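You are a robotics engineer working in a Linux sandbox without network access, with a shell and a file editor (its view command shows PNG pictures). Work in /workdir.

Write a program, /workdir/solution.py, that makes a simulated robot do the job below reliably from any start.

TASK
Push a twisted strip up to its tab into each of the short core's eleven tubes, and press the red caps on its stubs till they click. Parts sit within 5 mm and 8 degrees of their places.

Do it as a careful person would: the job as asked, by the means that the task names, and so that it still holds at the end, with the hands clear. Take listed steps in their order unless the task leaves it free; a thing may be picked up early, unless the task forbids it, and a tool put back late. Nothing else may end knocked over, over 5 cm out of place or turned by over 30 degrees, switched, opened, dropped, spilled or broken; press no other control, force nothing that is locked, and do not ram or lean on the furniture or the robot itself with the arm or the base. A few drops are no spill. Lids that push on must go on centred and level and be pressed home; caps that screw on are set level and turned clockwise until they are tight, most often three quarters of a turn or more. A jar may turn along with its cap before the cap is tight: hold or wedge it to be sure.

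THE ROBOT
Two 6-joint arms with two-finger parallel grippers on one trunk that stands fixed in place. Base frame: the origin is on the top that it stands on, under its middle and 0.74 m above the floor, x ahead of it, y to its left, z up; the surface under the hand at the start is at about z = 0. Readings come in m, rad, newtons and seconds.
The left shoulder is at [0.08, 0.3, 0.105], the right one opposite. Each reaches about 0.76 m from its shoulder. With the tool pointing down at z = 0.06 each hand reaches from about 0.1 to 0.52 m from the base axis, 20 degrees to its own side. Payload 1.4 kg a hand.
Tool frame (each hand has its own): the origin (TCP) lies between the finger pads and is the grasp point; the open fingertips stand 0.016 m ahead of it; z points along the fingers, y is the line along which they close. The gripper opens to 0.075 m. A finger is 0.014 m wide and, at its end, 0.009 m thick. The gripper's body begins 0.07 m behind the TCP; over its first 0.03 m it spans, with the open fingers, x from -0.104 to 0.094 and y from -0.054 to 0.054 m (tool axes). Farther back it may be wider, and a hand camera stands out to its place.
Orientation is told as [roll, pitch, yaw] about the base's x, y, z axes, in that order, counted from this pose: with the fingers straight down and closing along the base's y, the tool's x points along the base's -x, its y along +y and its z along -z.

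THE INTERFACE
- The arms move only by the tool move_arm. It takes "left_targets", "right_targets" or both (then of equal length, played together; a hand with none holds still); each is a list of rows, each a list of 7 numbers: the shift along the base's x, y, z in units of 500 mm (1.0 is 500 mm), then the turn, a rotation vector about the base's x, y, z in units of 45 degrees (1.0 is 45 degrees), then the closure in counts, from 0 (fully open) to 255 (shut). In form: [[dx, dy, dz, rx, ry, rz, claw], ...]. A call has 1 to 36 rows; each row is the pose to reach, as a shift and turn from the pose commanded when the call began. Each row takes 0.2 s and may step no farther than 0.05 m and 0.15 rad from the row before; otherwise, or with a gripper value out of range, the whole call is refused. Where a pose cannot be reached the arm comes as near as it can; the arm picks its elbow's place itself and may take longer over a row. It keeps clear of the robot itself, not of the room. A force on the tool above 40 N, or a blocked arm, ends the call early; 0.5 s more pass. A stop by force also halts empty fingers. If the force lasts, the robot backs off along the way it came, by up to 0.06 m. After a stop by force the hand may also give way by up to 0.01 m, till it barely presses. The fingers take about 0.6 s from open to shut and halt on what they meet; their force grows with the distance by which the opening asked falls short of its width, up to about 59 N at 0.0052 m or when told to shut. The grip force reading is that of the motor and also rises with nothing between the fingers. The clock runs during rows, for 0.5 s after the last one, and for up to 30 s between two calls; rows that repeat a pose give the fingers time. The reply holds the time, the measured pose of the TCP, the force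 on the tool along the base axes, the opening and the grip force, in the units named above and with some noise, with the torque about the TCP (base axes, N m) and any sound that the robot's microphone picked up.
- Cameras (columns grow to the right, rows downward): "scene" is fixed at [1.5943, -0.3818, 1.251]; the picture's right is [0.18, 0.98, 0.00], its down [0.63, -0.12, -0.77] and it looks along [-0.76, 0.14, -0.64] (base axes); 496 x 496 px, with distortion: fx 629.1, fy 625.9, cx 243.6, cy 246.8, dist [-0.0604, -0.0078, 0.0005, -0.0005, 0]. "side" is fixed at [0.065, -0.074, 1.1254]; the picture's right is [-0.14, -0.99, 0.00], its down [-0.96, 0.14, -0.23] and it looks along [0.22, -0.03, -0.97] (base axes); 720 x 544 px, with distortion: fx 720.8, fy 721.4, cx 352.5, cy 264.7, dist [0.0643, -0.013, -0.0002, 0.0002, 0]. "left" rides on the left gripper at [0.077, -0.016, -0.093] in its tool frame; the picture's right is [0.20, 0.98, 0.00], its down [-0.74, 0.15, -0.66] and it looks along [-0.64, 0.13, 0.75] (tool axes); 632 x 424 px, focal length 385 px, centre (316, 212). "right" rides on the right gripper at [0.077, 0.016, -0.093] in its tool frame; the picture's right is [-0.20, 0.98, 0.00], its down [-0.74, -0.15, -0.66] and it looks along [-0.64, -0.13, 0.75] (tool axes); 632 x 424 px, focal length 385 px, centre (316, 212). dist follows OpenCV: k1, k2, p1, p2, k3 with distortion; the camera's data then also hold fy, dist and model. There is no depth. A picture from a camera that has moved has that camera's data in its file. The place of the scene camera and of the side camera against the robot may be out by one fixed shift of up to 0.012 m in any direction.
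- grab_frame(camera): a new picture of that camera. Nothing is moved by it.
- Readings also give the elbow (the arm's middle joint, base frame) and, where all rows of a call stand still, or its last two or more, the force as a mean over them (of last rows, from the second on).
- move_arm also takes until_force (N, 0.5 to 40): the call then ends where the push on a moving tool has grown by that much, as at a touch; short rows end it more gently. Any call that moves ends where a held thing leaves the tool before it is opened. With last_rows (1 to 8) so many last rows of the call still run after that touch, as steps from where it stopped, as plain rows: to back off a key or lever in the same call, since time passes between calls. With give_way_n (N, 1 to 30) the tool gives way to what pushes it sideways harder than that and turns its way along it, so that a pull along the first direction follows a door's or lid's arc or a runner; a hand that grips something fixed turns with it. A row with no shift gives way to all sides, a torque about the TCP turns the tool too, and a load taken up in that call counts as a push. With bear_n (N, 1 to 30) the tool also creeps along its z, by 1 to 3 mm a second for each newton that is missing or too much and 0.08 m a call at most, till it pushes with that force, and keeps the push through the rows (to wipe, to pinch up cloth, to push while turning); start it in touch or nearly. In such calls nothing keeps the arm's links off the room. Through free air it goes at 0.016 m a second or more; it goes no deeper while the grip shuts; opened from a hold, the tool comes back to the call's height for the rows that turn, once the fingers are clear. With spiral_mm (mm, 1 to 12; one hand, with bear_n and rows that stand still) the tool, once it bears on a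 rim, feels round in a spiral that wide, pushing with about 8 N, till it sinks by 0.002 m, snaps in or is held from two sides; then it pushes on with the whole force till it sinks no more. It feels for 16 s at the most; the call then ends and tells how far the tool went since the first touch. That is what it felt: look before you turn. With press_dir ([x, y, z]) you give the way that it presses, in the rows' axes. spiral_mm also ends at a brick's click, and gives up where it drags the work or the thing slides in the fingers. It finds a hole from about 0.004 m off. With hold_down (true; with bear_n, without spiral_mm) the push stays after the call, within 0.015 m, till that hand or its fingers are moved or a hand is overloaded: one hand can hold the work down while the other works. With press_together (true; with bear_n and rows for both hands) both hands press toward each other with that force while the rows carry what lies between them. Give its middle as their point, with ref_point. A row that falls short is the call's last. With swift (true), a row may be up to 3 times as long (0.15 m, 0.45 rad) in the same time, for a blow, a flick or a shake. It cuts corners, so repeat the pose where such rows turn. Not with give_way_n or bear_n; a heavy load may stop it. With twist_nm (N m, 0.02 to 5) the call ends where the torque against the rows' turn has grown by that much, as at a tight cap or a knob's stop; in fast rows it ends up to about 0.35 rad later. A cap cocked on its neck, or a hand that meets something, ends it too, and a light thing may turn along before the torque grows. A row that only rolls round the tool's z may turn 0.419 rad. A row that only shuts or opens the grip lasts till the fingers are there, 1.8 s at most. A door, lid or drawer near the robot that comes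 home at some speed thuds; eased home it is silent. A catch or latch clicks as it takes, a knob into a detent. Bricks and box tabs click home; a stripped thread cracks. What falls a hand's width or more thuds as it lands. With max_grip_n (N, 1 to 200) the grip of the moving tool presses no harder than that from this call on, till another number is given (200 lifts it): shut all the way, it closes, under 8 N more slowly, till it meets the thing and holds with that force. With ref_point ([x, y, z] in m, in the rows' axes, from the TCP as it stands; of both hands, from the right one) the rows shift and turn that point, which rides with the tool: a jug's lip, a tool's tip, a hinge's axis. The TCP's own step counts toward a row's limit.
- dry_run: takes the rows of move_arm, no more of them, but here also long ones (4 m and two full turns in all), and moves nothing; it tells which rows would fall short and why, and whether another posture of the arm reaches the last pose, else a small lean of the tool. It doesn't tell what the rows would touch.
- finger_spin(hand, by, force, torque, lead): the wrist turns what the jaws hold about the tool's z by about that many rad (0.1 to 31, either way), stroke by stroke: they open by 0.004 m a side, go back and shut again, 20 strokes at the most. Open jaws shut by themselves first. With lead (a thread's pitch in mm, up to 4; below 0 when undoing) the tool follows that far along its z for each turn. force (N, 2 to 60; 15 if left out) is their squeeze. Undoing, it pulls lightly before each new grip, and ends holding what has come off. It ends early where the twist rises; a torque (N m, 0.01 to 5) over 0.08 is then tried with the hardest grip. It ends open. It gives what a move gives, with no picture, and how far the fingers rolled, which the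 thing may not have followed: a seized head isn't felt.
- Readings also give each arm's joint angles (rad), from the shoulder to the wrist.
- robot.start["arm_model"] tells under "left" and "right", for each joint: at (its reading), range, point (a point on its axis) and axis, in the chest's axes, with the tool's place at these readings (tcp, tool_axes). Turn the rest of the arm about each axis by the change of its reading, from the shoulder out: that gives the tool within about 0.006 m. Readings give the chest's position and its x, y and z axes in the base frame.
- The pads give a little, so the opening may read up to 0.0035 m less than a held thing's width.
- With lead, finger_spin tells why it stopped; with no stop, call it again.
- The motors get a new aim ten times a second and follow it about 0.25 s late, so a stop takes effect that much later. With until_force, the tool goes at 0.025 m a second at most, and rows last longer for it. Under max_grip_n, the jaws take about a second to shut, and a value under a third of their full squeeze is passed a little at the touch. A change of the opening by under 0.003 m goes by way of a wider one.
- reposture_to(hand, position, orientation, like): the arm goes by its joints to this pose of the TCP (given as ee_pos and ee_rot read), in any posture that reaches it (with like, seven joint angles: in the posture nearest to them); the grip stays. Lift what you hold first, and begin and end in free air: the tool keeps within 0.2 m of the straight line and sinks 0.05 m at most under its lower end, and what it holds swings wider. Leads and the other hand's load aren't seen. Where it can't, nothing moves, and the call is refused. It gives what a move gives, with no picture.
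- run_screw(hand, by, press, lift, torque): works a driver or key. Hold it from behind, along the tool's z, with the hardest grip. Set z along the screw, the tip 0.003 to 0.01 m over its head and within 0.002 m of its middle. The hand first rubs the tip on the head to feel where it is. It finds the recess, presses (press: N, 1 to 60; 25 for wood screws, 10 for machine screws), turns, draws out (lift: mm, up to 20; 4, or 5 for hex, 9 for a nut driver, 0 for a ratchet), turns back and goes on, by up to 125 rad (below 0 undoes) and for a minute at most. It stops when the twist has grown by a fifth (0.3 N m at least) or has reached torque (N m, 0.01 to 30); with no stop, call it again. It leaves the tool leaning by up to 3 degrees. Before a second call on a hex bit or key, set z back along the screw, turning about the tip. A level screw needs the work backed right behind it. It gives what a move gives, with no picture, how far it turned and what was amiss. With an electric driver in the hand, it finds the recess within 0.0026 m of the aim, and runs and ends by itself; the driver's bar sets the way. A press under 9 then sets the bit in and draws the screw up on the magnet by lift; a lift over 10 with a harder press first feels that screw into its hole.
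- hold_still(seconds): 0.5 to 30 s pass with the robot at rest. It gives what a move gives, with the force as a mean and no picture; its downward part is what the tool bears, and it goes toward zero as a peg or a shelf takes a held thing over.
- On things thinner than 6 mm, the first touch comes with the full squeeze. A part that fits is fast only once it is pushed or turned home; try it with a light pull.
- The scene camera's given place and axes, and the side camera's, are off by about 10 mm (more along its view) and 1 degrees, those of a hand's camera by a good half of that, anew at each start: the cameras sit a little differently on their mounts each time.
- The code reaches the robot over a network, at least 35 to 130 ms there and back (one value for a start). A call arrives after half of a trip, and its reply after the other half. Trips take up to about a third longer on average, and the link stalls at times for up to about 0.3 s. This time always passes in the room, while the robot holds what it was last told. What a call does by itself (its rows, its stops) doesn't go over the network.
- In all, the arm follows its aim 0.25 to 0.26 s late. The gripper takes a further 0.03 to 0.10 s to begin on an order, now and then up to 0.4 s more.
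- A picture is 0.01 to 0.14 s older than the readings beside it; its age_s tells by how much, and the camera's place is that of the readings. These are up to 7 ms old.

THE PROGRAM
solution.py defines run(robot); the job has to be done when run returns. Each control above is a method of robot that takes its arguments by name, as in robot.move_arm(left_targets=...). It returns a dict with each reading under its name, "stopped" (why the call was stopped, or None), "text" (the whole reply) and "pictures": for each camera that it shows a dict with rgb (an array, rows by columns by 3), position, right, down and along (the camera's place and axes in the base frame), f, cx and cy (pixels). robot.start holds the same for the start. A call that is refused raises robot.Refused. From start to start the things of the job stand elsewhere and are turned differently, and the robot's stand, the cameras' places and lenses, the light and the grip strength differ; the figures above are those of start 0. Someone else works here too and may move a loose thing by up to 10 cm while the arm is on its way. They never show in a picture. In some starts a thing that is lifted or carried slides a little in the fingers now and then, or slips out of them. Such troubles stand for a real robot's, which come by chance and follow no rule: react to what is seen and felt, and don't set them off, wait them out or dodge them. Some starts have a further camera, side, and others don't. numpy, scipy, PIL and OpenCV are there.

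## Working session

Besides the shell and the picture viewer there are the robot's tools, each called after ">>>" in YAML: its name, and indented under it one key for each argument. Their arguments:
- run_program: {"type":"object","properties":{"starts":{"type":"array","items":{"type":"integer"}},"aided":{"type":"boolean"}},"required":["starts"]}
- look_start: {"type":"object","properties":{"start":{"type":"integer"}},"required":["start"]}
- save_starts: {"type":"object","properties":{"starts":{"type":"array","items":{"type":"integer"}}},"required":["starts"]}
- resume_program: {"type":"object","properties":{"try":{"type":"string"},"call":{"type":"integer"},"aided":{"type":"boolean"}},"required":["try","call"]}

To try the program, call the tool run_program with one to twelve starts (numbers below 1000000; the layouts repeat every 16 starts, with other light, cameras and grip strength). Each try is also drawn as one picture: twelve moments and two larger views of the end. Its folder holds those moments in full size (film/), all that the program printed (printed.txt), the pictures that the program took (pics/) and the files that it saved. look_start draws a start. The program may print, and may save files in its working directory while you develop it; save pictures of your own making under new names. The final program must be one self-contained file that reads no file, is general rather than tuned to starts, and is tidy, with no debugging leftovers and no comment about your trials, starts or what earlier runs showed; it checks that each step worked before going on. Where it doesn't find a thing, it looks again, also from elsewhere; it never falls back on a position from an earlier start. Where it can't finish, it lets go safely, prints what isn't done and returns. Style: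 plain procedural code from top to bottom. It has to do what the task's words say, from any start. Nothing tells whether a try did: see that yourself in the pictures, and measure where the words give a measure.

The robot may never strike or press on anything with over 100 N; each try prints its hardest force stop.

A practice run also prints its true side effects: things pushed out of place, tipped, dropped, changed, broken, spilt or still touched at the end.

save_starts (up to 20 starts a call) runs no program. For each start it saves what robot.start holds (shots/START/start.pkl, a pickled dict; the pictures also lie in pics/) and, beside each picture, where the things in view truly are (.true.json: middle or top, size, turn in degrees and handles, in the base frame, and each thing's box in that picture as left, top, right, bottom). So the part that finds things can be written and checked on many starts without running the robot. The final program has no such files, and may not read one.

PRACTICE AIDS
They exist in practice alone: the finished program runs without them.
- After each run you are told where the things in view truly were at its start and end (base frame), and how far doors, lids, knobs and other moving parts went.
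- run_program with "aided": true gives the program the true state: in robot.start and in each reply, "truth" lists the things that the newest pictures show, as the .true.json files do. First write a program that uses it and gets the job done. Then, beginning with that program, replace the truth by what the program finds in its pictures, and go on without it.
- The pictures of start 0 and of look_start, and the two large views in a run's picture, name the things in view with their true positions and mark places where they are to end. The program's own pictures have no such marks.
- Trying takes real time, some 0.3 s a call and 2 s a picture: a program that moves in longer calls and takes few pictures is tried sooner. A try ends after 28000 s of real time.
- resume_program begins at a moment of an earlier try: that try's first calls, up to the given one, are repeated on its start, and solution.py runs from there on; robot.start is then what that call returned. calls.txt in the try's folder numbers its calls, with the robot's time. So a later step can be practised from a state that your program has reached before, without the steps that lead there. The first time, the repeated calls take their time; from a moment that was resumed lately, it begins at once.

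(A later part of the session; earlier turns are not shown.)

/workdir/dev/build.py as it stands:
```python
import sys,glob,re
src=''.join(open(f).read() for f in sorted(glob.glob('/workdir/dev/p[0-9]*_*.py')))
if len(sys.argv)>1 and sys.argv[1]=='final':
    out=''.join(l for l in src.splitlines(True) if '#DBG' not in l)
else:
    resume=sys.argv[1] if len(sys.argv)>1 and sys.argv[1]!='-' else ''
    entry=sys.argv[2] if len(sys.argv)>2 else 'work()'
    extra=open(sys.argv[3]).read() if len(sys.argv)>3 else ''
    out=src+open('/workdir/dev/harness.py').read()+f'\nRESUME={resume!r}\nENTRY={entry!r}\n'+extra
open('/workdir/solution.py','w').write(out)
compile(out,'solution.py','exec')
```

```bash
cd /workdir/dev; cat p8_insert.py
```

```text
# ---------------------------------------------------------------- pushing strips in

def watch(h, subject, middle, way):
    """Bring the other hand's camera to where it sees some points and the core, clear of h's way."""
    eye, marks = OTHER[h], apply(core_pose(), core_marks())
    X, weights = np.vstack([subject, marks]), np.r_[np.full(len(subject), 45 / len(subject)), np.ones(len(marks))]
    for farthest, widest, highest in ((0.36, 155, 55), (0.36, 165, 65), (0.42, 175, 65), (0.42, 175, 65)):
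        eyes = eyes_round(middle, (0.17, farthest), (100 * SIDE[eye], widest * SIDE[eye]), (20, highest), 150)
        penalties = 1.3 * np.linalg.norm(eyes - middle, axis=1) + np.maximum(0.55 - unit(eyes - middle)[:, 2], 0) / 2
        same_place = np.linalg.norm(eyes - (tool_pose(eye) @ mount(eye))[:3, 3], axis=1) < 0.04
        penalties += grazing(eyes, middle) + 0.2 * same_place
        if go_to_see(eye, X, eyes, weights, penalties, way):
            return True
    return False


def watch_strip(h, tube):
    subject = np.vstack([apply(tool_pose(h) @ W["held"][h]["grip"], SPINE[2:]),
                         apply(in_tube(tube, 0), STRIP_SHAPE[4::27])])
    way = [inserting(h, tube, short) for short in (0.015, 0.07, READY)]
    way = [T for T in way if ik(h, T) is not None] + [tool_pose(h)]
    return watch(h, subject, apply(in_tube(tube, 0.04), (SHOULDER, 0, 0)), way)


def inserting(h, tube, short):
    """The tool's pose that holds its strip on the tube's axis, this far short of home."""
    return holding(rolled(in_tube(tube, short), W["held"][h]["roll"]), W["held"][h]["grip"])


def metal_within(view, T):
    X = apply(T, STRIP_FACE)
    uv = project(view, X[~in_core(X)])
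    return np.sum((sample(view["pure"], uv) - 0.5) * sample(view["free"], uv))


def fit_about(view, prior, pivot, moves, spreads, more=()):
    """Fit a strip that may have moved about a pivot, from the best of some moves (mm, degrees).

    Returns the share of its outline that the picture bears out, and its pose.
    """
    def moved(d):
        return nudge(pivot, d) @ inv(pivot) @ prior

    units = np.r_[[0.001] * 3, [DEG] * 3]
    J = slopes(lambda d: gap(prior, moved(d)), np.zeros(6))
    cov = J @ np.diag((spreads * units) ** 2) @ J.T
    guesses = sorted((moved(d * units) for d in itertools.product(*moves)), key=lambda T: -metal_within(view, T))
    fits = [fit_outline([view], T, measure_strip, cov, (7, 5, 4, 3, 2, 1.5), prior)[0] for T in [*more, *guesses[:4]]]
    T = max(fits, key=lambda T: strip_support(view, T)[0])
    support, possible = strip_support(view, T)
    return support / max(possible, 100), T


def measure_grip(h):
    """Measure the held strip against the core with the other hand's camera. False if that fails.

    As a rule it can only have slid and pitched between the pads; failing that, it is sought farther off.
    """
    view, held, tool = look(OTHER[h]), W["held"][h], tool_pose(h)
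    sight_core(view)
    prior = tool @ held["taken"]
    pinch = rolled(prior, -lean(held["taken"])) @ pose(p=TAB_GRIP * EX)
    moves = (0, -5, 5), (0,), (0, -4, 4), (0,), range(-36, 37, 3), (0,)
    share, T = fit_about(view, prior, pinch, moves, (4, 1.5, 4, 5, 8, 1.2), [tool @ held["grip"]])
    if share < 0.47:
        rolls = 0, -wrap(lean(held["taken"]), np.pi) / DEG
        moves = (-4, 2, 8), (0,), range(-10, 21, 5), rolls, range(-36, 37, 4), (0, -8, 8)
        wide = fit_about(view, prior, pinch, moves, (6, 2, 10, 15, 12, 5))
        dbg("wide", share, wide[0])  #DBG
        if wide[0] > max(0.45, share + 0.08):
            (share, T), held["taken"] = wide, inv(tool) @ wide[1]
    dbg("grip", W["dbg"][0][0], share, 1, gap(pinch, T @ inv(prior) @ pinch) * SC, (view["T"] - T)[:3, 3], show=(view, [T]))  #DBG
    if share > 0.36:
        held["grip"] = inv(tool) @ T
    return share > 0.36


def strip_offsets(h, tube):
    """How far the held strip is short of home, and how far its tab's end and its tip are off the tube's axis."""
    T = inv(in_tube(tube, 0)) @ tool_pose(h) @ W["held"][h]["grip"]
    return -T[0, 3], *np.linalg.norm(apply(T, SPINE[[0, -1]])[:, 1:], axis=1)


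def edge_gap(tool, opening):
    """How far the tool can go along the tubes before its fingers' sloping backs meet the core's edge."""
    back = np.array([(-0.006, 0.003, FINGER_TIP), (-0.097, 0.029, -0.058)]) + opening / 2 * EY
    backs = [apply(inv(core_pose()) @ tool, back * (1, side, 1)) for side in (1, -1)]
    return -max(np.interp(CORE_TOP - TUBE_Z, back[:, 2], back[:, 0]) for back in backs)


def slide(h, tube, short, step, **options):
    """Move the held strip onto the tube's axis, this far short of home. True unless it stopped well short."""
    goal = inserting(h, tube, short)
    q = ik(h, goal)
    if not in_range(q) or clearances(h, q, 0.002, obstacles(h))[2] < 0:
        return False
    return not move(h, goal, step, **options) or np.linalg.norm((tool_pose(h) - goal)[:3, 3]) < 0.008


def line_up(h, tube):
    """Hold the strip just before the mouth and in line with it, as the other camera sees it. True if so."""
    for _ in range(5):
        if not holds(h) or not (measure_grip(h) or watch_strip(h, tube) and measure_grip(h)):
            return False
        off = max(strip_offsets(h, tube)[1:])
        dbg("off", *np.array(strip_offsets(h, tube)) * 1000)  #DBG
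        if not slide(h, tube, READY, 0.01):
            return False
        settle(h, inserting(h, tube, READY))
        if off < 0.004:
            return True
    return False


def push_in(h, tube):
    """Push the held strip in till the fingers near the core's edge. Returns what is left to go."""
    slide(h, tube, max(0.005 - edge_gap(inserting(h, tube, 0), opening_of(h)), 0.012), 0.005, until_force=14)
    dbg("in", 5 - edge_gap(inserting(h, tube, 0), opening_of(h)) * 1000, strip_offsets(h, tube)[0] * 1000, opening_of(h), W["reply"][h + "_wrist_force"])  #DBG
    return strip_offsets(h, tube)[0]


def lean_back(h, tube, short):
    """Lean the hand back about the tab, which turns in the pinch as the tube keeps its strip level."""
    held = W["held"][h]
    pinch = pose(p=apply(held["grip"], TAB_GRIP * EX))
    turn = 20 * DEG - np.arctan2(held["grip"][2, 0], -held["grip"][0, 0])
    grips = [pinch @ pose(rot(EY * angle)) @ inv(pinch) @ held["grip"] for angle in (turn + 2 * DEG, turn)]
    tools = [holding(rolled(in_tube(tube, short), held["roll"]), G) for G in grips]
    if turn < 3 * DEG or not is_roomy(h, tools[0], 0):
        return False
    make_room(h, tools)
    move(h, tools[0], 0.015, contact=True)
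    held["grip"] = grips[1]
    dbg("lean", turn / DEG, gap(tools[0], tool_pose(h)) * SC, opening_of(h), W["reply"][h + "_wrist_force"])  #DBG
    return not move(h, tools[1])


def start_strip(h, tube):
    """Guide the held strip into the tube as far as the fingers let it. Returns what is left to go, or None."""
    held = W["held"][h]
    held["roll"] = hand_roll(h, tube, held["grip"]) or 0.0
    dbg("roll", held["roll"] / DEG)  #DBG
    if not (travel(h, ik(h, shifted(inserting(h, tube, READY + 0.005), 0.03 * EZ)))
            and slide(h, tube, READY + 0.005, 0.015) and watch_strip(h, tube)):
        return None
    for _ in range(4):
        if not line_up(h, tube):
            return None
        held["taken"] = held["grip"]
        slide(h, tube, READY - 0.04, 0.005, until_force=12)
        seen = holds(h) and measure_grip(h)
        short, _, tip_off = strip_offsets(h, tube)
        dbg("enter", seen, *np.array(strip_offsets(h, tube)) * 1000, W["reply"][h + "_wrist_force"])  #DBG
        if seen and short < READY - 0.028 and tip_off < 0.005:
            short = push_in(h, tube)
            if holds(h) and 0.028 < short < 0.06 and lean_back(h, tube, short):
                short = push_in(h, tube)
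            if holds(h) and short < 0.036:
                return short
        if not holds(h) or move(h, shifted(tool_pose(h), (short - READY - 0.002) * core_pose()[:3, 0]), 0.008):
            return None
    return None


def square_tab(h, tube, short, roll, bias, back):
    """Take a tab by its end, turn it upright but for a bias, push it home and let go. True if it was there.

    A tab that lies flat is first tipped up by one finger that comes down beside its middle.
    The fingers take hold farther back by `back`, so as to stay clear of the core.
    """
    tool = squaring_pose(h, tube, short + back, bias)
    entry = shifted(tool, (back, -0.006 * np.sign(roll), -0.003)) if abs(roll) > 30 * DEG else tool
    above = shifted(entry, 0.03 * EZ)
    if not hop(h, above, 0.022):
        return False
    settle(h, above, 0.001)
    play(h, line(h, above, entry, 0.006) + line(h, entry, tool, 0.006))
    settle(h, tool)
    set_jaws(h, 0)
    there = holds(h)
    dbg("tab held", there, opening_of(h), gap(tool, tool_pose(h)) * SC)  #DBG
    if there and opening_of(h) < 0.006:
        push_home(h, tool, squaring_pose(h, tube, back - 0.004, bias))
    dbg("squared", holds(h), W["reply"][h + "_wrist_force"], gap(squaring_pose(h, tube, 0, bias), tool_pose(h)) * SC)  #DBG
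    step_off(h)
    return there


def push_home(h, start, home):
    """Push a held tab home, raising and lowering it, since the strip's edges catch on the mouth's rim."""
    start, end = shifted(start, 0.002 * EZ), shifted(home, 0.002 * EZ)
    rocking = [ik(h, shifted(home, z * EZ)) for z in (0.004, 0.0045, 0.002, 0, -0.0015)]
    play(h, [ik(h, start)] + line(h, start, end, 0.004) + rocking, contact=True)


def step_off(h):
    """Open the fingers round a tab and rise clear of it."""
    W["held"][h] = None
    set_jaws(h, opening_of(h) + 0.013, contact=True)
    up = unit(np.cross(core_pose()[:3, 0], tool_pose(h)[:3, 1]))
    move(h, shifted(tool_pose(h), 0.032 * up - 0.004 * EX), 0.012)


def hop(h, T, opening):
    """Go to a pose over the tabs; straight there if it is near. True on arrival."""
    d = gap(tool_pose(h), T)
    if np.linalg.norm(d[:3]) < 0.09 and np.linalg.norm(d[3:]) < 1.3 and in_range(ik(h, T)):
        return not move(h, T, 0.03, rest=1, opening=opening)
    return travel(h, ik(h, T), opening)


def check_tab(h, tube):
    """Look at a tube aslant. Returns how far its strip is short of home, its roll, and whether that is sure."""
    found = [(0.0, 0.02, 0.0)]
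    for yaw in np.array([-38, 26, -50]) * DEG * SIDE[h]:
        if hop(h, checking_pose(tube, yaw), 0.06):
            view = look(h)
            sighted = sight_core(view)
            T, share = find_tab(view, tube)
            dbg("tab", sighted, share, gap(in_tube(tube, 0), T) * SC, true_tab(tube), show=(view, [(T, measure_tab)]))  #DBG
            found.append((share * (1 if sighted else 0.5), -gap(in_tube(tube, 0), T)[0], roll_of(T)))
            if found[-1][0] > 0.7:
                break
    share, short, roll = max(found)
    return short, roll, share > 0.66


def seat(h, tube, short, roll):
    """Bring a strip that lies in its tube home, with its tab upright, and note how it is seen to end."""
    W["filled"][tube] = True
    make_room(h, seating_way(h, tube))
    bias, misses = 0.0, 0
    for back in (0.003, 0.004, 0.006, 0.001, 0.003, 0.005, 0.007, 0.002):
        there = square_tab(h, tube, max(short, 0), roll, bias, 0.0 if misses else back)
        short, roll, sure = check_tab(h, tube)
        W["seated"][tube] = sure and short < 0.0025 and abs(roll) < 4.5 * DEG
        misses = 0 if there else misses + 1
        if W["seated"][tube]:
            return
        if misses > 1 or not sure and find_hanging(h, tube) is not None:
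            W["filled"][tube] = False
            return
        if misses and not sure:
            short, roll = 0.0, 0.0
        bias = np.clip(bias - 0.6 * roll, -0.17, 0.17) if sure and abs(roll) < 20 * DEG else 0.0


def find_hanging(h, tube):
    """Look at a tube from the side. Returns the pose of a strip that hangs far out of it, or None."""
    mouth = in_tube(tube, 0) @ pose(p=SHOULDER * EX)
    X = np.vstack([apply(in_tube(tube, 0.12), SPINE)] * 2 + [apply(core_pose(), core_marks())])
    side = -outer_side()
    if not go_to_see(h, X, eyes_round(apply(mouth, -0.04 * EX), (0.17, 0.26), (100 * side, 170 * side), (40, 75), 120)):
        return None
    view = look(h)
    sight_core(view)
    moves = range(-60, 36, 5), (0,), (-3,), range(0, 180, 15), (0, -4, -8, -13, -19), (0,)
    share, T = fit_about(view, in_tube(tube, 0.06), mouth, moves, (40, 2, 3, 90, 10, 4))
    dbg("hanging", share, gap(in_tube(tube, 0), T) * SC, show=(view, [T]))  #DBG
    return T if share > 0.45 and gap(T, in_tube(tube, 0))[0] > 0.03 else None


def draw_out(h, tube):
    """Take a strip that hangs far out of a tube by its tab and draw it out. True if the hand has it."""
    T = find_hanging(h, tube)
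    if T is None:
        return False
    W["strips"][:] = [strip for strip in W["strips"] if overlap(strip["T"], T) < 0.3]
    out = (gap(T, in_tube(tube, 0))[0] - READY) * core_pose()[:3, 0] + 0.005 * EZ
    grasp = direct_grasp(h, T, tube, obstacles(h), 0.001)
    if grasp is None or not in_range(ik(h, shifted(grasp["tool"], out))):
        return False
    return pick(h, dict(grasp, fails=0, out=out), 0.0)


def fill_tube(h, tube):
    """Put the held strip into a tube; if it is left hanging out, draw it out and begin anew."""
    for _ in range(3):
        short = start_strip(h, tube)
        T, kept = tool_pose(h) @ W["held"][h]["grip"], short is None and holds(h)
        if kept:
            give_up_strip(h)
        else:
            step_off(h)
        short, roll, there = check_tab(h, tube) if short is None else (short, roll_of(T), True)
        if there:
            seat(h, tube, short, roll)
        if W["filled"][tube] or kept:
            return
        if not draw_out(h, tube):
            return search_near(T[:3, 3])
    give_up_strip(h)


def parts_missing():
    return len(W["strips"]) + W["filled"].sum() < TUBES or len(W["caps"]) + sum(W["capped"]) < len(STUBS)


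def take(h, part, parts, shape, grasp, plan):
    """Look closely at a part, plan anew and pick it up. Returns the grasp, or None."""
    part["fails"] += 1
    close_up(h, part, shape * 1.05, grasp["tool"])
    if not part["support"]:
        forget(parts, part)
        if parts_missing():
            search_near(part["T"][:3, 3])
        return None
    order = (True, False) if int(part["fails"]) % 3 else (False, True)
    plans = (plan(h, part, direct, margin) for margin in (0.003, -0.002) for direct in order)
    grasp = next(filter(None, plans), None) if part["whole"] else None
    dbg("plan", part.get("lift"), grasp and grasp["info"], grasp and "place" in grasp)  #DBG
    if grasp is None or not pick(h, grasp, part["lift"]):
        return None
    grasp["fails"] = part["fails"] - 1 + 0.3
    forget(parts, part)
    return grasp


def give_up_hold(h, parts, place_for):
    """After a step has failed: lay down what is still held, or look for what has gone."""
    dbg("give up", holds(h), tool_pose(h)[:3, 3])  #DBG
    held = W["held"][h]
    held["fails"] += 1
    for _ in range(3):
        set_jaws(h, 0)
        place = place_for(held, obstacles(h)) if holds(h) else None
        if place and lay_down(h, place, parts):
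            return
    where = (tool_pose(h) @ held["grip"])[:3, 3]
    if holds(h):
        move(h, shifted(tool_pose(h), (0.012 - where[2]) * EZ), 0.01, until_force=10)
    let_go(h)
    search_near(where)


def give_up_strip(h):
    give_up_hold(h, W["strips"], lambda held, around: strip_place(h, held, TUBES // 2, around))


def strip_step(tube):
    """Put a strip into the tube, or lay one ready for it. False if no strip can be had."""
    job = choose_strip(tube)
    if job is None:
        return False
    strip, h, grasp = job
    dbg("chose", tube, h, strip["T"][:3, 3], heading(strip["T"]) / DEG, roll_of(strip["T"]) / DEG, "place" in grasp)  #DBG
    grasp = take(h, strip, W["strips"], STRIP_SHAPE, grasp, lambda h, s, *how: strip_plan(h, s, tube, *how))
    if grasp and "place" not in grasp:
        fill_tube(h, tube)
    elif grasp and not lay_down(h, grasp["place"], W["strips"]):
        give_up_strip(h)
    return True
```

```bash
cd /workdir/dev; cat p9_caps.py; cat tally.sh sm.sh lg.sh; diff <(cat bak036/p7_strips.py) p7_strips.py | head -40
```

```text
# ---------------------------------------------------------------- caps on stubs

CAP_PITCHES, CAP_YAWS = np.arange(0, 41, 10) * DEG, np.arange(-180, 180, 15) * DEG


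def cap_grasp(T, pitch, yaw, opening, short=0.0):
    """A grasp on a standing cap, with the fingertips `short` of its middle on the side to which the hand leans."""
    S = pose(rot(EZ * yaw), T[:3, 3])
    tool = hand_over(S, -short * np.sign(pitch), 0.002, pitch=pitch)
    return {"tool": tool, "up": EZ, "opening": opening, "shape": CAP_SHAPE, "pitch": pitch,
            "info": (round(pitch / DEG), round(yaw / DEG), opening, short),  #DBG
            "grip": inv(tool) @ S, "grips": (inv(tool) @ S,) * 2}


def cap_grasps(h, T, around, margin, pitches, variety=0.0):
    """Clear grasps from above, the best first."""
    def cost(pitch, yaw, opening):
        return 3 * abs(pitch - 0.15) + abs(wrap(yaw - natural)) / 2 - 40 * opening + variety * W["random"].random()

    natural = np.arctan2(T[1, 3] - 0.3 * SIDE[h], T[0, 3] - 0.06) / 2
    for choice in sorted(itertools.product(pitches, CAP_YAWS, (0.046, 0.036)), key=lambda c: cost(*c)):
        grasp = cap_grasp(T, *choice)
        if is_clear(h, grasp["tool"], EZ, grasp["opening"], around, (max(margin, 0.001), margin)):
            yield grasp


def low_grasps(h, T, around, margin):
    """Clear grasps that come in aslant to a cap by the mouths, and draw it out from under the tabs."""
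    for short, pitch, yaw in itertools.product((0, 0.004), np.array([40, -30, -38, -20]) * DEG, CAP_YAWS):
        grasp = cap_grasp(T, pitch, yaw, 0.036, short)
        grasp.update(up=-grasp["tool"][:3, 2], out=0.005 * EZ - 0.025 * core_pose()[:3, 0])
        if (is_clear(h, grasp["tool"], grasp["up"], 0.036, around, (0.001, margin))
                and is_clear(h, shifted(grasp["tool"], grasp["out"]), EZ, 0.024, around, (0.001, margin))):
            yield grasp


def over_stub(stub, height, yaw=0.0):
    """A cap's pose with its rim this high over a stub's top."""
    return core_pose() @ pose(rot(EZ * yaw), (*STUBS[stub], STUB_TOP + CAP_HEIGHT / 2 + height - TUBE_Z))


def stub_yaw(h, stub, grip):
    """How to turn the hand to bring a cap onto a stub; None if it can't."""
    around = obstacles(h)
    for yaw in sorted(np.arange(-60, 61, 10) * DEG, key=abs):
        qs = [ik(h, over_stub(stub, height, yaw) @ inv(grip)) for height in (0.04, 0.01, -0.02)]
        if all(in_range(q, 0.1) for q in qs) and np.all(clearances(h, qs[1], 0.04, around)[:2] > (0.002, 0.012)):
            return yaw
    return None


def stub_pitches(h, stub):
    """The pitches of the hand with which an arm can bring a cap onto a stub, or onto none in particular."""
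    return [pitch for pitch in CAP_PITCHES
            if stub is None or stub_yaw(h, stub, inv(hand_over(np.eye(4), 0, 0.002, pitch=pitch))) is not None]


def cap_place(h, grasp, stub, around):
    """Where to stand a cap so that it can be taken to the stub from there: the tool's pose and the cap's."""
    pitches = {arm: stub_pitches(arm, stub) for arm in HANDS}
    for S in itertools.islice(free_spots(CAP_SHAPE * 1.6, around), 150):
        tool = resting(h, S @ inv(grasp["grip"]), grasp, around)
        if tool is not None and any(next(cap_grasps(arm, S, around, 0.008, pitches[arm]), None) for arm in HANDS):
            return tool, tool @ grasp["grip"]
    return None


def cap_plan(h, cap, stub, direct, margin):
    """A grasp that brings the cap to the stub, or else one with a place to stand it; or None."""
    T, around, variety = cap["T"], obstacles(h, [cap]), max(cap["fails"] - 1.3, 0) / 2
    if direct:
        return None if stub is None else next(cap_grasps(h, T, around, margin, stub_pitches(h, stub), variety), None)
    low = low_grasps(h, T, around, margin) if by_the_mouths(apply(T, CAP_SHAPE)) else ()
    for grasp in itertools.chain(itertools.islice(cap_grasps(h, T, around, margin, CAP_PITCHES, variety), 3),
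                                 itertools.islice(low, 4)):
        place = cap_place(h, grasp, stub, around)
        if place:
            return dict(grasp, place=place)
    return None


def choose_cap(caps, stub):
    """The cap, arm and grasp to go on with. With no stub given, the cap is only to be stood elsewhere."""
    jobs = []
    for cap, h, direct, margin in itertools.product(caps, HANDS, (True, False), (0.003, -0.002)):
        y = cap["T"][1, 3]
        cost = (not direct) + 1.2 * cap["fails"] + 1.5 * (margin < 0) + 0.5 * (not cap["whole"]) - y * SIDE[h]
        if cap["fails"] < 8:
            jobs.append((cost + (0 if stub is None else abs(y - over_stub(stub, 0)[1, 3])), cap, h, direct, margin))
    for _, cap, h, direct, margin in sorted(jobs, key=lambda job: job[0]):
        grasp = cap_plan(h, cap, stub, direct, margin)
        if grasp:
            return cap, h, grasp
    return None


def fallen_pose(h, cap):
    """Look at a cap from above and, if it is on its side, from one end.

    Returns its pose, with z toward the closed end; None if it stands or isn't made out.
    """
    X = apply(cap["T"], CAP_SHAPE)
    view = scan(h, X, distances=(0.15, 0.22)) or scan(h, X, distances=(0.18, 0.3))
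    spot = cap["T"][:3, 3]
    if view is None or cap["whole"]:
        return None
    (T, on_end), (S, on_side) = fit_cap([view], pose(p=spot), 0.005, 0.005), fit_lying_cap(view, spot)
    dbg("fallen", on_end, on_side, unevenness(view, T), S[:3, 3], S[:3, 2], true_caps(), show=(view, [(T if on_end > on_side else S, measure_cap)]))  #DBG
    if on_end > max(0.72, on_side - 0.15):
        return pose(DOWN, spot) if unevenness(view, T) > HOLLOW else None
    S = pose(S[:3, :3], spot + 0.0025 * EZ)
    for end in sorted((S, S @ pose(DOWN)), key=lambda E: E[0, 2]) if on_side > 0.7 else ():
        bearing = np.arctan2(end[1, 2], end[0, 2]) / DEG
        if go_to_see(h, apply(S, CAP_SHAPE), eyes_round(spot, (0.15, 0.22), (bearing - 20, bearing + 20), (35, 55))):
            view = look(h)
            seen, agree = fit_cap([view], end, 0.003, 0.003, 5)
            dbg("end", agree, unevenness(view, seen), gap(end, seen) * SC, show=(view, [(seen, measure_cap)]))  #DBG
            if agree > 0.6:
                return end @ pose(DOWN) if unevenness(view, seen) > HOLLOW else end
    return None


def turning_grasps(h, cap, T):
    """Grasps on a cap that has fallen over, each with a place where it is set down nearer upright.

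    The hand leans one way to take it and the other way to let go; failing that, it only moves the cap.
    """
    around = obstacles(h, [cap])
    yaws = [np.arctan2(T[1, 2], T[0, 2])] if T[2, 2] > -0.5 else np.arange(0, 360, 30) * DEG
    leans = np.array([(-30, 38), (-22, 34), (5, 5)]) * DEG
    for pitches, depth, yaw, way in itertools.product(leans, (0.007, 0.005), yaws, (1, -1)):
        first, last = pitches[::way]
        tool = hand_over(pose(rot(EZ * yaw), T[:3, 3]), 0, depth, pitch=first, way=way)
        if is_clear(h, tool, EZ, 0.042, around, (0.001, 0.001)):
            grasp = {"tool": tool, "up": EZ, "opening": 0.042, "shape": CAP_SHAPE, "grip": inv(tool) @ T,
                     "info": (round(first / DEG), round(last / DEG), round(yaw / DEG), way, depth),  #DBG
                     "grips": (inv(tool) @ T,) * 2, "fails": cap["fails"] / 2, "gain": pitches[1] - pitches[0]}
            for S in itertools.islice(free_spots(CAP_SHAPE * 2.5, around), 150):
                down = resting(h, hand_over(S, 0, 0, pitch=last), grasp, around)
                if down is not None:
                    yield dict(grasp, place=(down, pose(p=(down @ grasp["grip"])[:3, 3])))
                    break


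def turn_cap(eye, cap):
    """If a cap has fallen over, turn it toward upright."""
    T = fallen_pose(eye, cap)
    if T is None:
        return
    jobs = [(h, grasp) for h in HANDS for grasp in itertools.islice(turning_grasps(h, cap, T), 3)]
    for h, grasp in sorted(jobs, key=lambda job: -job[1]["gain"] - 0.1 * (job[0] == eye)):
        dbg("turn", h, grasp["info"], grasp["place"][1][:3, 3])  #DBG
        if travel(h, ik(h, shifted(grasp["tool"], 0.04 * EZ)), grasp["opening"]):
            if pick(h, grasp, cap["lift"]):
                forget(W["caps"], cap)
                if not lay_down(h, grasp["place"], W["caps"]):
                    give_up_cap(h)
            return


def give_up_cap(h):
    give_up_hold(h, W["caps"], lambda held, around: cap_place(h, held, None, around))


def measure_held_cap(h, stub):
    """Measure the held cap against its stub with both hands' cameras. False if that fails."""
    held, tool = W["held"][h], tool_pose(h)
    beside, own = look(OTHER[h]), look(h)
    views = [beside, own] if sight_core(beside) else [own]
    own["T"] = tool @ mount(h)
    seen = tool @ held["grip"]  #DBG
    sight_stub(own, stub)
    T, agree = fit_cap([own], own["T"] @ inv(mount(h)) @ held["grip"], 0.003, 0.003)
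    T, both = fit_cap(views, T, 0.003, 0.003)
    dbg("cap grip", len(views), W["dbg"], agree, both, gap(seen, T) * SC, true_caps(), show=(own, [(T, measure_cap)]))  #DBG
    dbg("cap side", np.linalg.norm((beside["T"] - T)[:3, 3]), show=(beside, [(T, measure_cap)]))  #DBG
    if max(agree, both) < 0.5:
        return False
    held["grip"] = inv(tool) @ T
    return True


def cap_height(h):
    """How far the held cap's rim is over the stubs' tops."""
    return (tool_pose(h) @ W["held"][h]["grip"])[2, 3] - over_stub(0, 0)[2, 3]


def clicked():
    return "snap" in W["reply"]["text"]


def start_cap(h, stub, yaw):
    """Bring the held cap down over the stub. True once it has sunk onto it."""
    def at(height):
        return over_stub(stub, height, yaw) @ inv(W["held"][h]["grip"])

    if not travel(h, ik(h, at(0.04))):
        return False
    for tries in range(5):
        if tries % 2 == 0:
            subject = np.vstack([apply(over_stub(stub, z), CAP_SHAPE[:12:2]) for z in (0.015, -0.015)])
            watch(h, subject, over_stub(stub, 0)[:3, 3], [at(z) for z in (0.05, 0.015, -0.02)])
        move(h, at(0.015), 0.012)
        settle(h, at(0.015))
        if not holds(h):
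            return False
        if not measure_held_cap(h, stub):
            continue
        for height in (0.009, 0.006, 0.004, 0.0025):
            move(h, at(height))
        dbg("over", (tool_pose(h) - at(0))[:3, 3] * 1000)  #DBG
        move(h, at(-0.009), 0.003, contact=True)
        dbg("sunk", (tool_pose(h) - at(0))[:3, 3] * 1000, W["reply"][h + "_wrist_force"])  #DBG
        if cap_height(h) > -0.005 and tries:
            play(h, [commanded(h)] * 2, bear_n=12, spiral_mm=6, press_dir=[0, 0, -1])
        if cap_height(h) < -0.005:
            return True
        move(h, shifted(tool_pose(h), 0.008 * EZ), 0.004)
    move(h, at(0.04), 0.012)
    return False


def press_down(h, home):
    """Press straight down on a cap, harder by degrees, till it clicks; then ease off. True if it clicked."""
    heard = clicked()
    for beyond in (0.008, 0.013, 0.018):
        if heard or move(h, shifted(home, -beyond * EZ), 0.003, contact=True):
            break
        heard = clicked()
        dbg("press", heard, (tool_pose(h) - home)[:3, 3] * 1000, W["reply"][h + "_wrist_force"])  #DBG
    heard = heard or clicked()
    move(h, tool_pose(h), contact=True)
    return heard


def check_cap(h, stub):
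    """Look at a stub. Returns how far its cap is above home, or None if it has none."""
    home = over_stub(stub, COLLAR_TOP - STUB_TOP)
    X = np.vstack([apply(home, CAP_SHAPE[::2]), apply(core_pose(), core_marks())])
    for _ in range(3):
        if go_to_see(h, X, eyes_round(home[:3, 3], (0.17, 0.26), (150, 210), (30, 45))):
            view = look(h)
            if sight_core(view):
                T, agree = fit_cap([view], home, 0.0005, 0.006)
                dbg("cap seen", agree, gap(home, T) * SC, true_caps(), show=(view, [(T, measure_cap)]))  #DBG
                if agree > 0.5:
                    return gap(home, T)[2]
    return None


def press_cap(h, stub):
    """Press the held cap onto a stub. True if it has left the hand that way."""
    yaw, pitch = stub_yaw(h, stub, W["held"][h]["grip"]), W["held"][h]["pitch"]
    if yaw is None or not start_cap(h, stub, yaw):
        return False
    home = over_stub(stub, COLLAR_TOP - STUB_TOP, yaw)
    heard = press_down(h, home @ inv(W["held"][h]["grip"]))
    let_go(h, 0.016)
    on_top = hand_over(home, 0.007 * np.cos(pitch), -CAP_HEIGHT / 2 - 0.007 * np.sin(pitch), pitch=pitch)
    for presses in range(3):
        proud = check_cap(h, stub)
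        W["capped"][stub] = proud is not None or heard
        W["clicked"][stub] = heard if proud is None else proud < 0.002 and (heard or presses > 0)
        if W["clicked"][stub] or proud is None or not travel(h, ik(h, shifted(on_top, 0.03 * EZ)), 0):
            break
        settle(h, shifted(on_top, 0.02 * EZ))
        heard = press_down(h, on_top)
        move(h, shifted(on_top, 0.04 * EZ), 0.015)
    return True


def cap_step(caps, stub):
    """Put one of these caps on the stub, or stand it somewhere better. False if none can be had."""
    job = choose_cap(caps, stub)
    if job is None:
        return False
    cap, h, grasp = job
    dbg("chose", "cap", stub, h, cap["T"][:3, 3], "place" in grasp)  #DBG
    grasp = take(h, cap, W["caps"], CAP_SHAPE, grasp, lambda h, c, *how: cap_plan(h, c, stub, *how))
    if grasp and not (lay_down(h, grasp["place"], W["caps"]) if "place" in grasp else press_cap(h, stub)):
        give_up_cap(h)
    elif not grasp and cap["support"] and not cap["whole"]:
        turn_cap(h, cap)
    return True
#!/bin/bash
for d in /workdir/runs/$1_*; do echo "$(basename $d) chose $(grep -c ' chose ' $d/dbg.txt) giveup $(grep -c ' give up ' $d/dbg.txt) seat $(grep -c 'tab held' $d/dbg.txt) thud $(grep -c thud $d/dbg.txt) leant $(grep -c leant $d/dbg.txt) $(grep -E 'Not done|exit|broke off|Error' $d/dbg.txt | cut -c1-80 | head -3 | tr '\n' ' ')"; done
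#!/bin/bash
# sm.sh run [from]: one line a step
W=220 ./lg.sh $1 ${2:-0} 9999 "chose|plan|give up|shut|>>|CRASH|Error|exit|Not done|tab held" | grep -v "head pan.*]$" | sed -E 's/head pan, tilt: \[[^]]*\] \| //' | awk '$2=="chose"{printf "\n%s %s%s",$1,$3,substr($4,1,1); if($NF=="True") printf "*"} $2=="plan"{printf " %s%s%s%s%s%s%s",$4,$5,$6,$7,$8,$9,$10} $2=="shut"{printf " %s%s",$3,($5=="True"?"":" EMPTY")} $2=="give"{printf " GIVEUP@%s %s",$1,$4} $2=="tab"{printf " %s",($4=="True"?"s":"MISS")} $2==">>"{printf " [%s %s %s %s]",$1,$3,$4,$5}'; echo; tail -n 12 /workdir/runs/$1*/dbg.txt | grep -E "Not done|exit|Error"
#!/bin/bash
# lg.sh run from to [pattern]
cat /workdir/runs/$1*/dbg.txt | awk -v a=$2 -v b=$3 '$1>=a && $1<=b' | grep -E "${4:-.}" | sed -E 's/ d[0-9]+_[a-z ]+\.jpg//; s/stopped in row [0-9]+ \([a-z]+ hand\): the force on the tool changed.*(got|go) ?/TOUCH /; s/stopped in row [0-9]+ \([a-z]+ hand\): //; s/; the commanded pose.*//; s/\(the readings are.*//; s/hand out of reach, approached as far as the arm can/OOR/; s/checkpoint; //' | cut -c1-${W:-140}
30c30
<         view = scan(h, X, distances=(0.18, 0.26))
---
>         view = scan(h, X, distances=(0.18, 0.26), lowest=40 if by_the_mouths(X) else 55)
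49c49
<         grip(h, 0)
---
>         set_jaws(h, 0)
57c57
<         grip(h, grasp["opening"])
---
>         set_jaws(h, grasp["opening"])
90c90,91
<     room = np.minimum(around[0].query(X)[0], fixed_distance(X.reshape(-1, 3)).reshape(len(X), -1))
---
>     fixed = np.minimum(fixed_distance(np.vstack(X)), tab_distance(np.vstack(X)))
>     room = np.minimum(around[0].query(X)[0], fixed.reshape(len(X), -1))
225c226,227
<         if all(is_roomy(h, holding(rolled(in_tube(tube, short), roll), grip), margin) for short in (READY + 0.005, 0.015)):
---
>         ends = [holding(rolled(in_tube(tube, short), roll), grip) for short in (READY + 0.005, 0.015)]
>         if all(is_roomy(h, tool, margin) for tool in ends):
232c234,235
<     return any(hand_roll(h, tube, inv(hand_over(np.eye(4), TAB_GRIP, 0.004, pitch=p * DEG))) is not None for p in (15, -3))
---
>     grips = [inv(hand_over(np.eye(4), TAB_GRIP, 0.004, pitch=pitch * DEG)) for pitch in (15, -3)]
>     return any(hand_roll(h, tube, grip) is not None for grip in grips)
```

```bash
cd /workdir/dev; python build.py
```

```text
(no output)
```

>>> run_program:
  starts: [113,115,117,118]
  aided: true

```text
start 113: the program ran to its end; ended at 1881 s after 797 calls; force stops 0; side effects: none; picture: runs/043_start113/film.png
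truly, at the start (base frame, m): tabbed strip middle [0.324, 0.162, 0.029], turned 119.0 degrees; tabbed strip middle [0.276, 0.272, 0.024], turned 25.0 degrees; tabbed strip middle [0.332, 0.363, 0.009], turned 12.0 degrees; tabbed strip middle [0.345, -0.107, 0.009], turned -84.0 degrees; tabbed strip middle [0.238, 0.045, 0.009], turned 20.0 degrees; tabbed strip middle [0.22, -0.066, 0.01], turned 12.0 degrees; tabbed strip middle [0.211, -0.21, 0.01], turned 141.0 degrees; tabbed strip middle [0.359, -0.357, 0.03], turned 0.0 degrees; tabbed strip middle [0.359, -0.39, 0.03], turned 0.0 degrees; tabbed strip middle [0.363, -0.518, 0.011], turned 113.0 degrees; tabbed strip middle [0.205, -0.342, 0.01], turned 42.0 degrees; red dust cap middle [0.448, 0.174, 0.01], turned -25.0 degrees; red dust cap middle [0.234, -0.117, 0.01], turned 1.0 degrees; leaflet middle [0.633, -0.081, 0.133], turned -91.0 degrees
truly, at the end (base frame, m): tabbed strip middle [0.409, -0.022, 0.043], turned 0.0 degrees; tabbed strip middle [0.409, -0.077, 0.043], turned 0.0 degrees; tabbed strip middle [0.409, -0.105, 0.043], turned 1.0 degrees; tabbed strip middle [0.345, -0.107, 0.009], turned -84.0 degrees; tabbed strip middle [0.409, -0.133, 0.043], turned 1.0 degrees; tabbed strip middle [0.409, -0.161, 0.043], turned 1.0 degrees; tabbed strip middle [0.409, -0.245, 0.043], turned 0.0 degrees; tabbed strip middle [0.409, -0.189, 0.043], turned 0.0 degrees; tabbed strip middle [0.409, -0.217, 0.043], turned 0.0 degrees; tabbed strip middle [0.409, -0.049, 0.043], turned -1.0 degrees; tabbed strip middle [0.409, 0.007, 0.043], turned 0.0 degrees; red dust cap middle [0.415, 0.03, 0.081], turned -23.0 degrees; red dust cap middle [0.415, -0.24, 0.081], turned -29.0 degrees

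start 115: the program ran to its end; ended at 2013 s after 877 calls; force stops 0; side effects: none; picture: runs/043_start115/film.png
truly, at the start (base frame, m): tabbed strip middle [0.282, 0.034, 0.009], turned 175.0 degrees; tabbed strip middle [0.257, 0.003, 0.009], turned -18.0 degrees; tabbed strip middle [0.285, 0.257, 0.027], turned -24.0 degrees; tabbed strip middle [0.344, 0.415, 0.009], turned -33.0 degrees; tabbed strip middle [0.191, 0.168, 0.009], turned -149.0 degrees; tabbed strip middle [0.359, 0.162, 0.03], turned 0.0 degrees; tabbed strip middle [0.359, -0.274, 0.03], turned 0.0 degrees; tabbed strip middle [0.207, -0.321, 0.013], turned 146.0 degrees; tabbed strip middle [0.221, -0.136, 0.01], turned -63.0 degrees; tabbed strip middle [0.322, -0.163, 0.009], turned 91.0 degrees; tabbed strip middle [0.325, -0.483, 0.01], turned -9.0 degrees; red dust cap middle [0.339, -0.087, 0.01], turned -2.0 degrees; red dust cap middle [0.293, -0.222, 0.01], turned 101.0 degrees; leaflet middle [0.632, -0.05, 0.133], turned -89.0 degrees
truly, at the end (base frame, m): tabbed strip middle [0.409, -0.028, 0.043], turned 1.0 degrees; tabbed strip middle [0.409, -0.111, 0.043], turned 1.0 degrees; tabbed strip middle [0.409, 0.057, 0.043], turned 0.0 degrees; tabbed strip middle [0.409, -0.056, 0.043], turned 0.0 degrees; tabbed strip middle [0.409, 0.03, 0.043], turned 0.0 degrees; tabbed strip middle [0.409, -0.083, 0.043], turned 0.0 degrees; tabbed strip middle [0.409, -0.167, 0.043], turned 0.0 degrees; tabbed strip middle [0.409, 0.001, 0.043], turned 0.0 degrees; tabbed strip middle [0.409, -0.14, 0.043], turned 0.0 degrees; tabbed strip middle [0.354, -0.159, 0.009], turned 80.0 degrees; tabbed strip middle [0.409, -0.195, 0.043], turned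 0.0 degrees; red dust cap middle [0.361, -0.053, 0.01], turned 75.0 degrees; red dust cap middle [0.415, 0.08, 0.081], turned 27.0 degrees

start 117: the program ran to its end; ended at 1980 s after 928 calls; force stops 1, the hardest at 55 N; side effects: none; picture: runs/043_start117/film.png
truly, at the start (base frame, m): tabbed strip middle [0.309, 0.477, 0.03], turned 0.0 degrees; tabbed strip middle [0.182, 0.242, 0.009], turned -100.0 degrees; tabbed strip middle [0.309, 0.411, 0.03], turned 0.0 degrees; tabbed strip middle [0.186, 0.412, 0.009], turned 90.0 degrees; tabbed strip middle [0.228, 0.544, 0.009], turned 6.0 degrees; tabbed strip middle [0.292, 0.054, 0.009], turned -95.0 degrees; tabbed strip middle [0.162, 0.034, 0.009], turned -32.0 degrees; tabbed strip middle [0.173, -0.091, 0.01], turned -160.0 degrees; tabbed strip middle [0.201, -0.136, 0.019], turned -13.0 degrees; tabbed strip middle [0.307, -0.347, 0.01], turned 45.0 degrees; tabbed strip middle [0.309, -0.256, 0.03], turned 0.0 degrees; red dust cap middle [0.167, 0.055, 0.01], turned 141.0 degrees; red dust cap middle [0.287, 0.182, 0.01], turned -26.0 degrees; leaflet middle [0.579, 0.076, 0.133], turned -91.0 degrees
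truly, at the end (base frame, m): tabbed strip middle [0.359, 0.236, 0.043], turned 0.0 degrees; tabbed strip middle [0.357, -0.017, 0.043], turned 0.0 degrees; tabbed strip middle [0.359, 0.207, 0.043], turned -1.0 degrees; tabbed strip middle [0.359, 0.039, 0.043], turned -1.0 degrees; tabbed strip middle [0.359, 0.179, 0.043], turned 0.0 degrees; tabbed strip middle [0.359, 0.012, 0.043], turned -1.0 degrees; tabbed strip middle [0.359, 0.068, 0.043], turned -1.0 degrees; tabbed strip middle [0.359, 0.151, 0.043], turned -1.0 degrees; tabbed strip middle [0.359, 0.124, 0.043], turned -1.0 degrees; tabbed strip middle [0.359, 0.095, 0.043], turned -1.0 degrees; tabbed strip middle [0.145, -0.268, 0.009], turned -64.0 degrees; red dust cap middle [0.365, 0.23, 0.081], turned 175.0 degrees; red dust cap middle [0.365, -0.04, 0.081], turned -26.0 degrees; leaflet middle [0.579, 0.076, 0.133], turned -91.0 degrees

start 118: the program ran to its end; ended at 1284 s after 725 calls; force stops 1, the hardest at 40 N; side effects: none; picture: runs/043_start118/film.png
truly, at the start (base frame, m): tabbed strip middle [0.37, 0.295, 0.013], turned -104.0 degrees; tabbed strip middle [0.359, 0.194, 0.03], turned 0.0 degrees; tabbed strip middle [0.303, 0.316, 0.009], turned 117.0 degrees; tabbed strip middle [0.359, 0.128, 0.03], turned 0.0 degrees; tabbed strip middle [0.231, 0.015, 0.009], turned -46.0 degrees; tabbed strip middle [0.323, 0.024, 0.015], turned 85.0 degrees; tabbed strip middle [0.289, -0.105, 0.009], turned 178.0 degrees; tabbed strip middle [0.359, -0.407, 0.03], turned 0.0 degrees; tabbed strip middle [0.293, -0.598, 0.009], turned -146.0 degrees; tabbed strip middle [0.359, -0.473, 0.03], turned 0.0 degrees; tabbed strip middle [0.275, -0.283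, 0.01], turned -129.0 degrees; red dust cap middle [0.198, -0.155, 0.01], turned -161.0 degrees; red dust cap middle [0.228, -0.416, 0.01], turned -140.0 degrees; leaflet middle [0.627, -0.171, 0.133], turned -92.0 degrees
truly, at the end (base frame, m): tabbed strip middle [0.409, -0.043, 0.043], turned 1.0 degrees; tabbed strip middle [0.409, -0.072, 0.043], turned 0.0 degrees; tabbed strip middle [0.409, -0.015, 0.043], turned 1.0 degrees; tabbed strip middle [0.409, -0.127, 0.043], turned 1.0 degrees; tabbed strip middle [0.406, -0.211, 0.043], turned 0.0 degrees; tabbed strip middle [0.409, -0.099, 0.043], turned 1.0 degrees; tabbed strip middle [0.409, -0.155, 0.043], turned 0.0 degrees; tabbed strip middle [0.409, -0.239, 0.043], turned 1.0 degrees; tabbed strip middle [0.409, -0.267, 0.043], turned 1.0 degrees; tabbed strip middle [0.409, -0.295, 0.043], turned 1.0 degrees; tabbed strip middle [0.409, -0.183, 0.043], turned 0.0 degrees; red dust cap middle [0.415, -0.29, 0.081], turned 169.0 degrees; red dust cap middle [0.415, -0.02, 0.081], turned -154.0 degrees; leaflet middle [0.627, -0.171, 0.133], turned -92.0 degrees
```

```bash
cd /workdir/dev; ./tally.sh 043; for s in 113 115 117; do echo "== $s"; ./sm.sh 043_start$s; done
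```

```text
043_start113 chose 28 giveup 0 seat 17 thud 0 leant 0 Not done: tube 1 from the left has no strip. 
043_start115 chose 19 giveup 0 seat 19 thud 1 leant 0 Not done: tube 1 from the left has no strip. Not done: the right stub has no cap. 
043_start117 chose 33 giveup 1 seat 22 thud 0 leant 0 Not done: tube 11 from the left has no strip. 
043_start118 chose 20 giveup 0 seat 21 thud 0 leant 0 
== 113

52 10r (-0.063,0,-3,1,0.005,0.014,0) 0.0012 s s
100 9r (-0.063,0,15,1,0.001,0.014,-1) 0.0005 s
127 8r (-0.063,0,15,1,0.001,0.014,0) 0.0008 s
159 7r (-0.063,8,5,1,0.005,0.017,-8) 0.0015 s s s
220 6r (-0.063,0,15,1,0.005,0.014,0) [223 right OOR: row]
223 6r (-0.063,24,-3,1,0.001,0.025,26) 0.0007 s s
263 5r* (-0.063,0,15,-1,0.005,0.035,-89) 0.0226
279 5r (-0.063,0,15,1,0.005,0.014,-1) [282 right OOR: row]
282 5l* (-0.063,16,15,1,0.001,0.027,32) 0.0007
298 5r (-0.063,0,5,1,0.005,0.014,0) 0.0011 s s
340 4l (-0.063,0,15,1,0.007,0.035,81) [346 TOUCH  ] 0.0222 s
377 3r (-0.063,8,15,1,0.005,0.035,81) 0.0007 s s
418 2l* (0.023,0,15,-1,0.007,0.027,-53) 0.0076
434 2r (-0.063,-8,15,1,0.003,0.029,-39) 0.0011 s s
480 1r (-0.063,8,-3,-1,0.007,0.018,-8) 0.0006
495 1r (-0.063,0,5,-1,0.007,0.014,0) 0.0011
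510 1r (-0.063,8,15,-1,0.007,0.017,-8) 0.0009
526 1l (-0.063,-16,-3,1,0.005,0.021,16) 0.0018
542 1l NoneNone
544 1l (-0.063,-8,25,1,0.005,0.018,9) 0.0008 s
599 0r* (-0.063,40,15,-1,0.001,0.015,3) [609 TOUCH  ]
610 0r* NoneNone
614 0l NoneNone
617 0r* NoneNone
645 0l NoneNone
647 0r* NoneNone
718 cap0 (20,0,0.046,0.0)False 0.0225 [742 heard: snap ]
748 cap1 (10,30,0.046,0.0)False 0.0225 [770 heard: snap ]
Not done: tube 1 from the left has no strip.
== 115

51 capN* (-30,150,0.036,0)True 0.0001 EMPTY
65 capN*
79 10r (-0.063,0,15,1,0.005,0.014,-1) 0.0005 s s
127 9r (-0.063,0,15,1,0.001,0.015,-2) 0.0007 s
159 8r (-0.063,0,5,1,0.001,0.016,-6) 0.0019 s s s
215 7r (-0.063,16,-3,1,0.003,0.026,31) 0.0007 s s
261 6l (-0.063,0,15,1,0.001,0.014,1) 0.0008 s
297 5l (-0.063,24,15,1,0.001,0.023,22) 0.0008 s s s
354 4l* (0.005,0,5,-1,0.007,0.027,46) 0.0077
369 4r (-0.063,24,5,1,0.001,0.023,23) 0.0007 s
404 3r* (-0.063,0,15,-1,0.007,0.014,0) 0.0008
420 3r (-0.063,0,-3,1,0.005,0.014,-1) 0.0013 s
459 2l* (0.051,40,15,1,0.007,0.027,70) 0.0076
475 2l* (-0.063,0,15,-1,0.003,0.035,90) 0.0227
494 2r (-0.063,8,15,1,0.005,0.035,-83) [501 TOUCH  ] 0.022 [505 heard: thud |]
524 2l (-0.063,-24,5,1,0.001,0.023,-23) 0.0005 s
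557 1l* (-0.063,0,15,1,0.007,0.034,75) 0.0219 s s
623 capN* (10,105,0.046,0.0)True 0.0227 s s
758 cap0 (20,-30,0.046,0.0)False 0.0229 [779 heard: snap ]
Not done: tube 1 from the left has no strip.
Not done: the right stub has no cap.
== 117

50 capN* (40,0,0.046,0.0)True 0.0226
68 0l (-0.063,0,15,1,0.001,0.014,1) 0.0009 s
99 1l (-0.063,0,15,1,0.001,0.014,0) 0.0009 s s s
152 2l* (-0.0,24,-3,1,0.003,0.02,22) [157 the force on]
158 2l* (-0.0,24,-3,1,0.003,0.02,22) 0.0031
174 2l (-0.063,24,5,1,0.001,0.024,24) [180 TOUCH  ] 0.0011 s s
216 3l (-0.063,0,5,1,0.005,0.014,-1) 0.0011 s s s
270 4l* (-0.018,0,5,1,0.007,0.02,-59) 0.008 [283 TOUCH  ]
286 4l* (0.011,0,15,1,0.007,0.027,72) [289 left OOR: row]
289 4r* (-0.063,0,25,-1,0.005,0.035,89) 0.0228
305 4l (-0.063,0,15,1,0.005,0.035,-90) 0.0226 s
345 5r* (-0.063,0,-3,1,0.003,0.014,0) 0.0009 [356 right OOR: row] GIVEUP@356 True [360 right OOR: row]
368 5r* (-0.063,0,5,-1,0.007,0.014,1) 0.0012
383 5l (-0.063,0,15,1,0.005,0.014,-1) 0.0012 s s
427 6l* (-0.063,-8,15,1,0.005,0.035,83) 0.0222 s s
470 7l* (-0.063,8,15,1,0.003,0.035,-84) 0.0222 s s s
523 8l (0.051,0,5,1,0.007,0.027,73) 0.0075
540 8l* (0.011,0,15,1,0.007,0.027,72) 0.0079
554 8l (-0.063,0,25,1,0.005,0.034,75) 0.022 s
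591 9l (-0.063,0,15,1,0.005,0.034,73) 0.0222 [602 the held thing]
623 9r* (-0.063,0,5,-1,0.005,0.034,-75) 0.0219
639 9r (-0.063,0,15,1,0.005,0.015,1) 0.0009 s
672 10r* (-0.063,-16,15,-1,0.001,0.026,-31) [675 right OOR: row]
675 10r* (-0.063,-16,5,-1,0.001,0.026,-30) [678 right OOR: row]
678 10r* (-0.063,-16,-3,-1,0.003,0.026,-31) [682 right OOR: row]
683 10r* (-0.063,-16,15,-1,0.001,0.026,-30) [686 right OOR: row]
686 10r* NoneNone
688 10r* (-0.063,-8,-3,-1,0.003,0.029,-38) [691 right OOR: row]
691 10r* (-0.063,-16,15,-1,0.001,0.026,-31) [694 right OOR: row]
694 10r* (-0.063,-16,-3,-1,0.001,0.027,-32) [697 right OOR: row]
743 10l* s s s
851 cap0 (10,-30,0.046,0.0)False 0.0227 [873 heard: snap ]
879 cap1 (20,0,0.046,0.0)False 0.0225 [901 heard: snap ]
Not done: tube 11 from the left has no strip.
```

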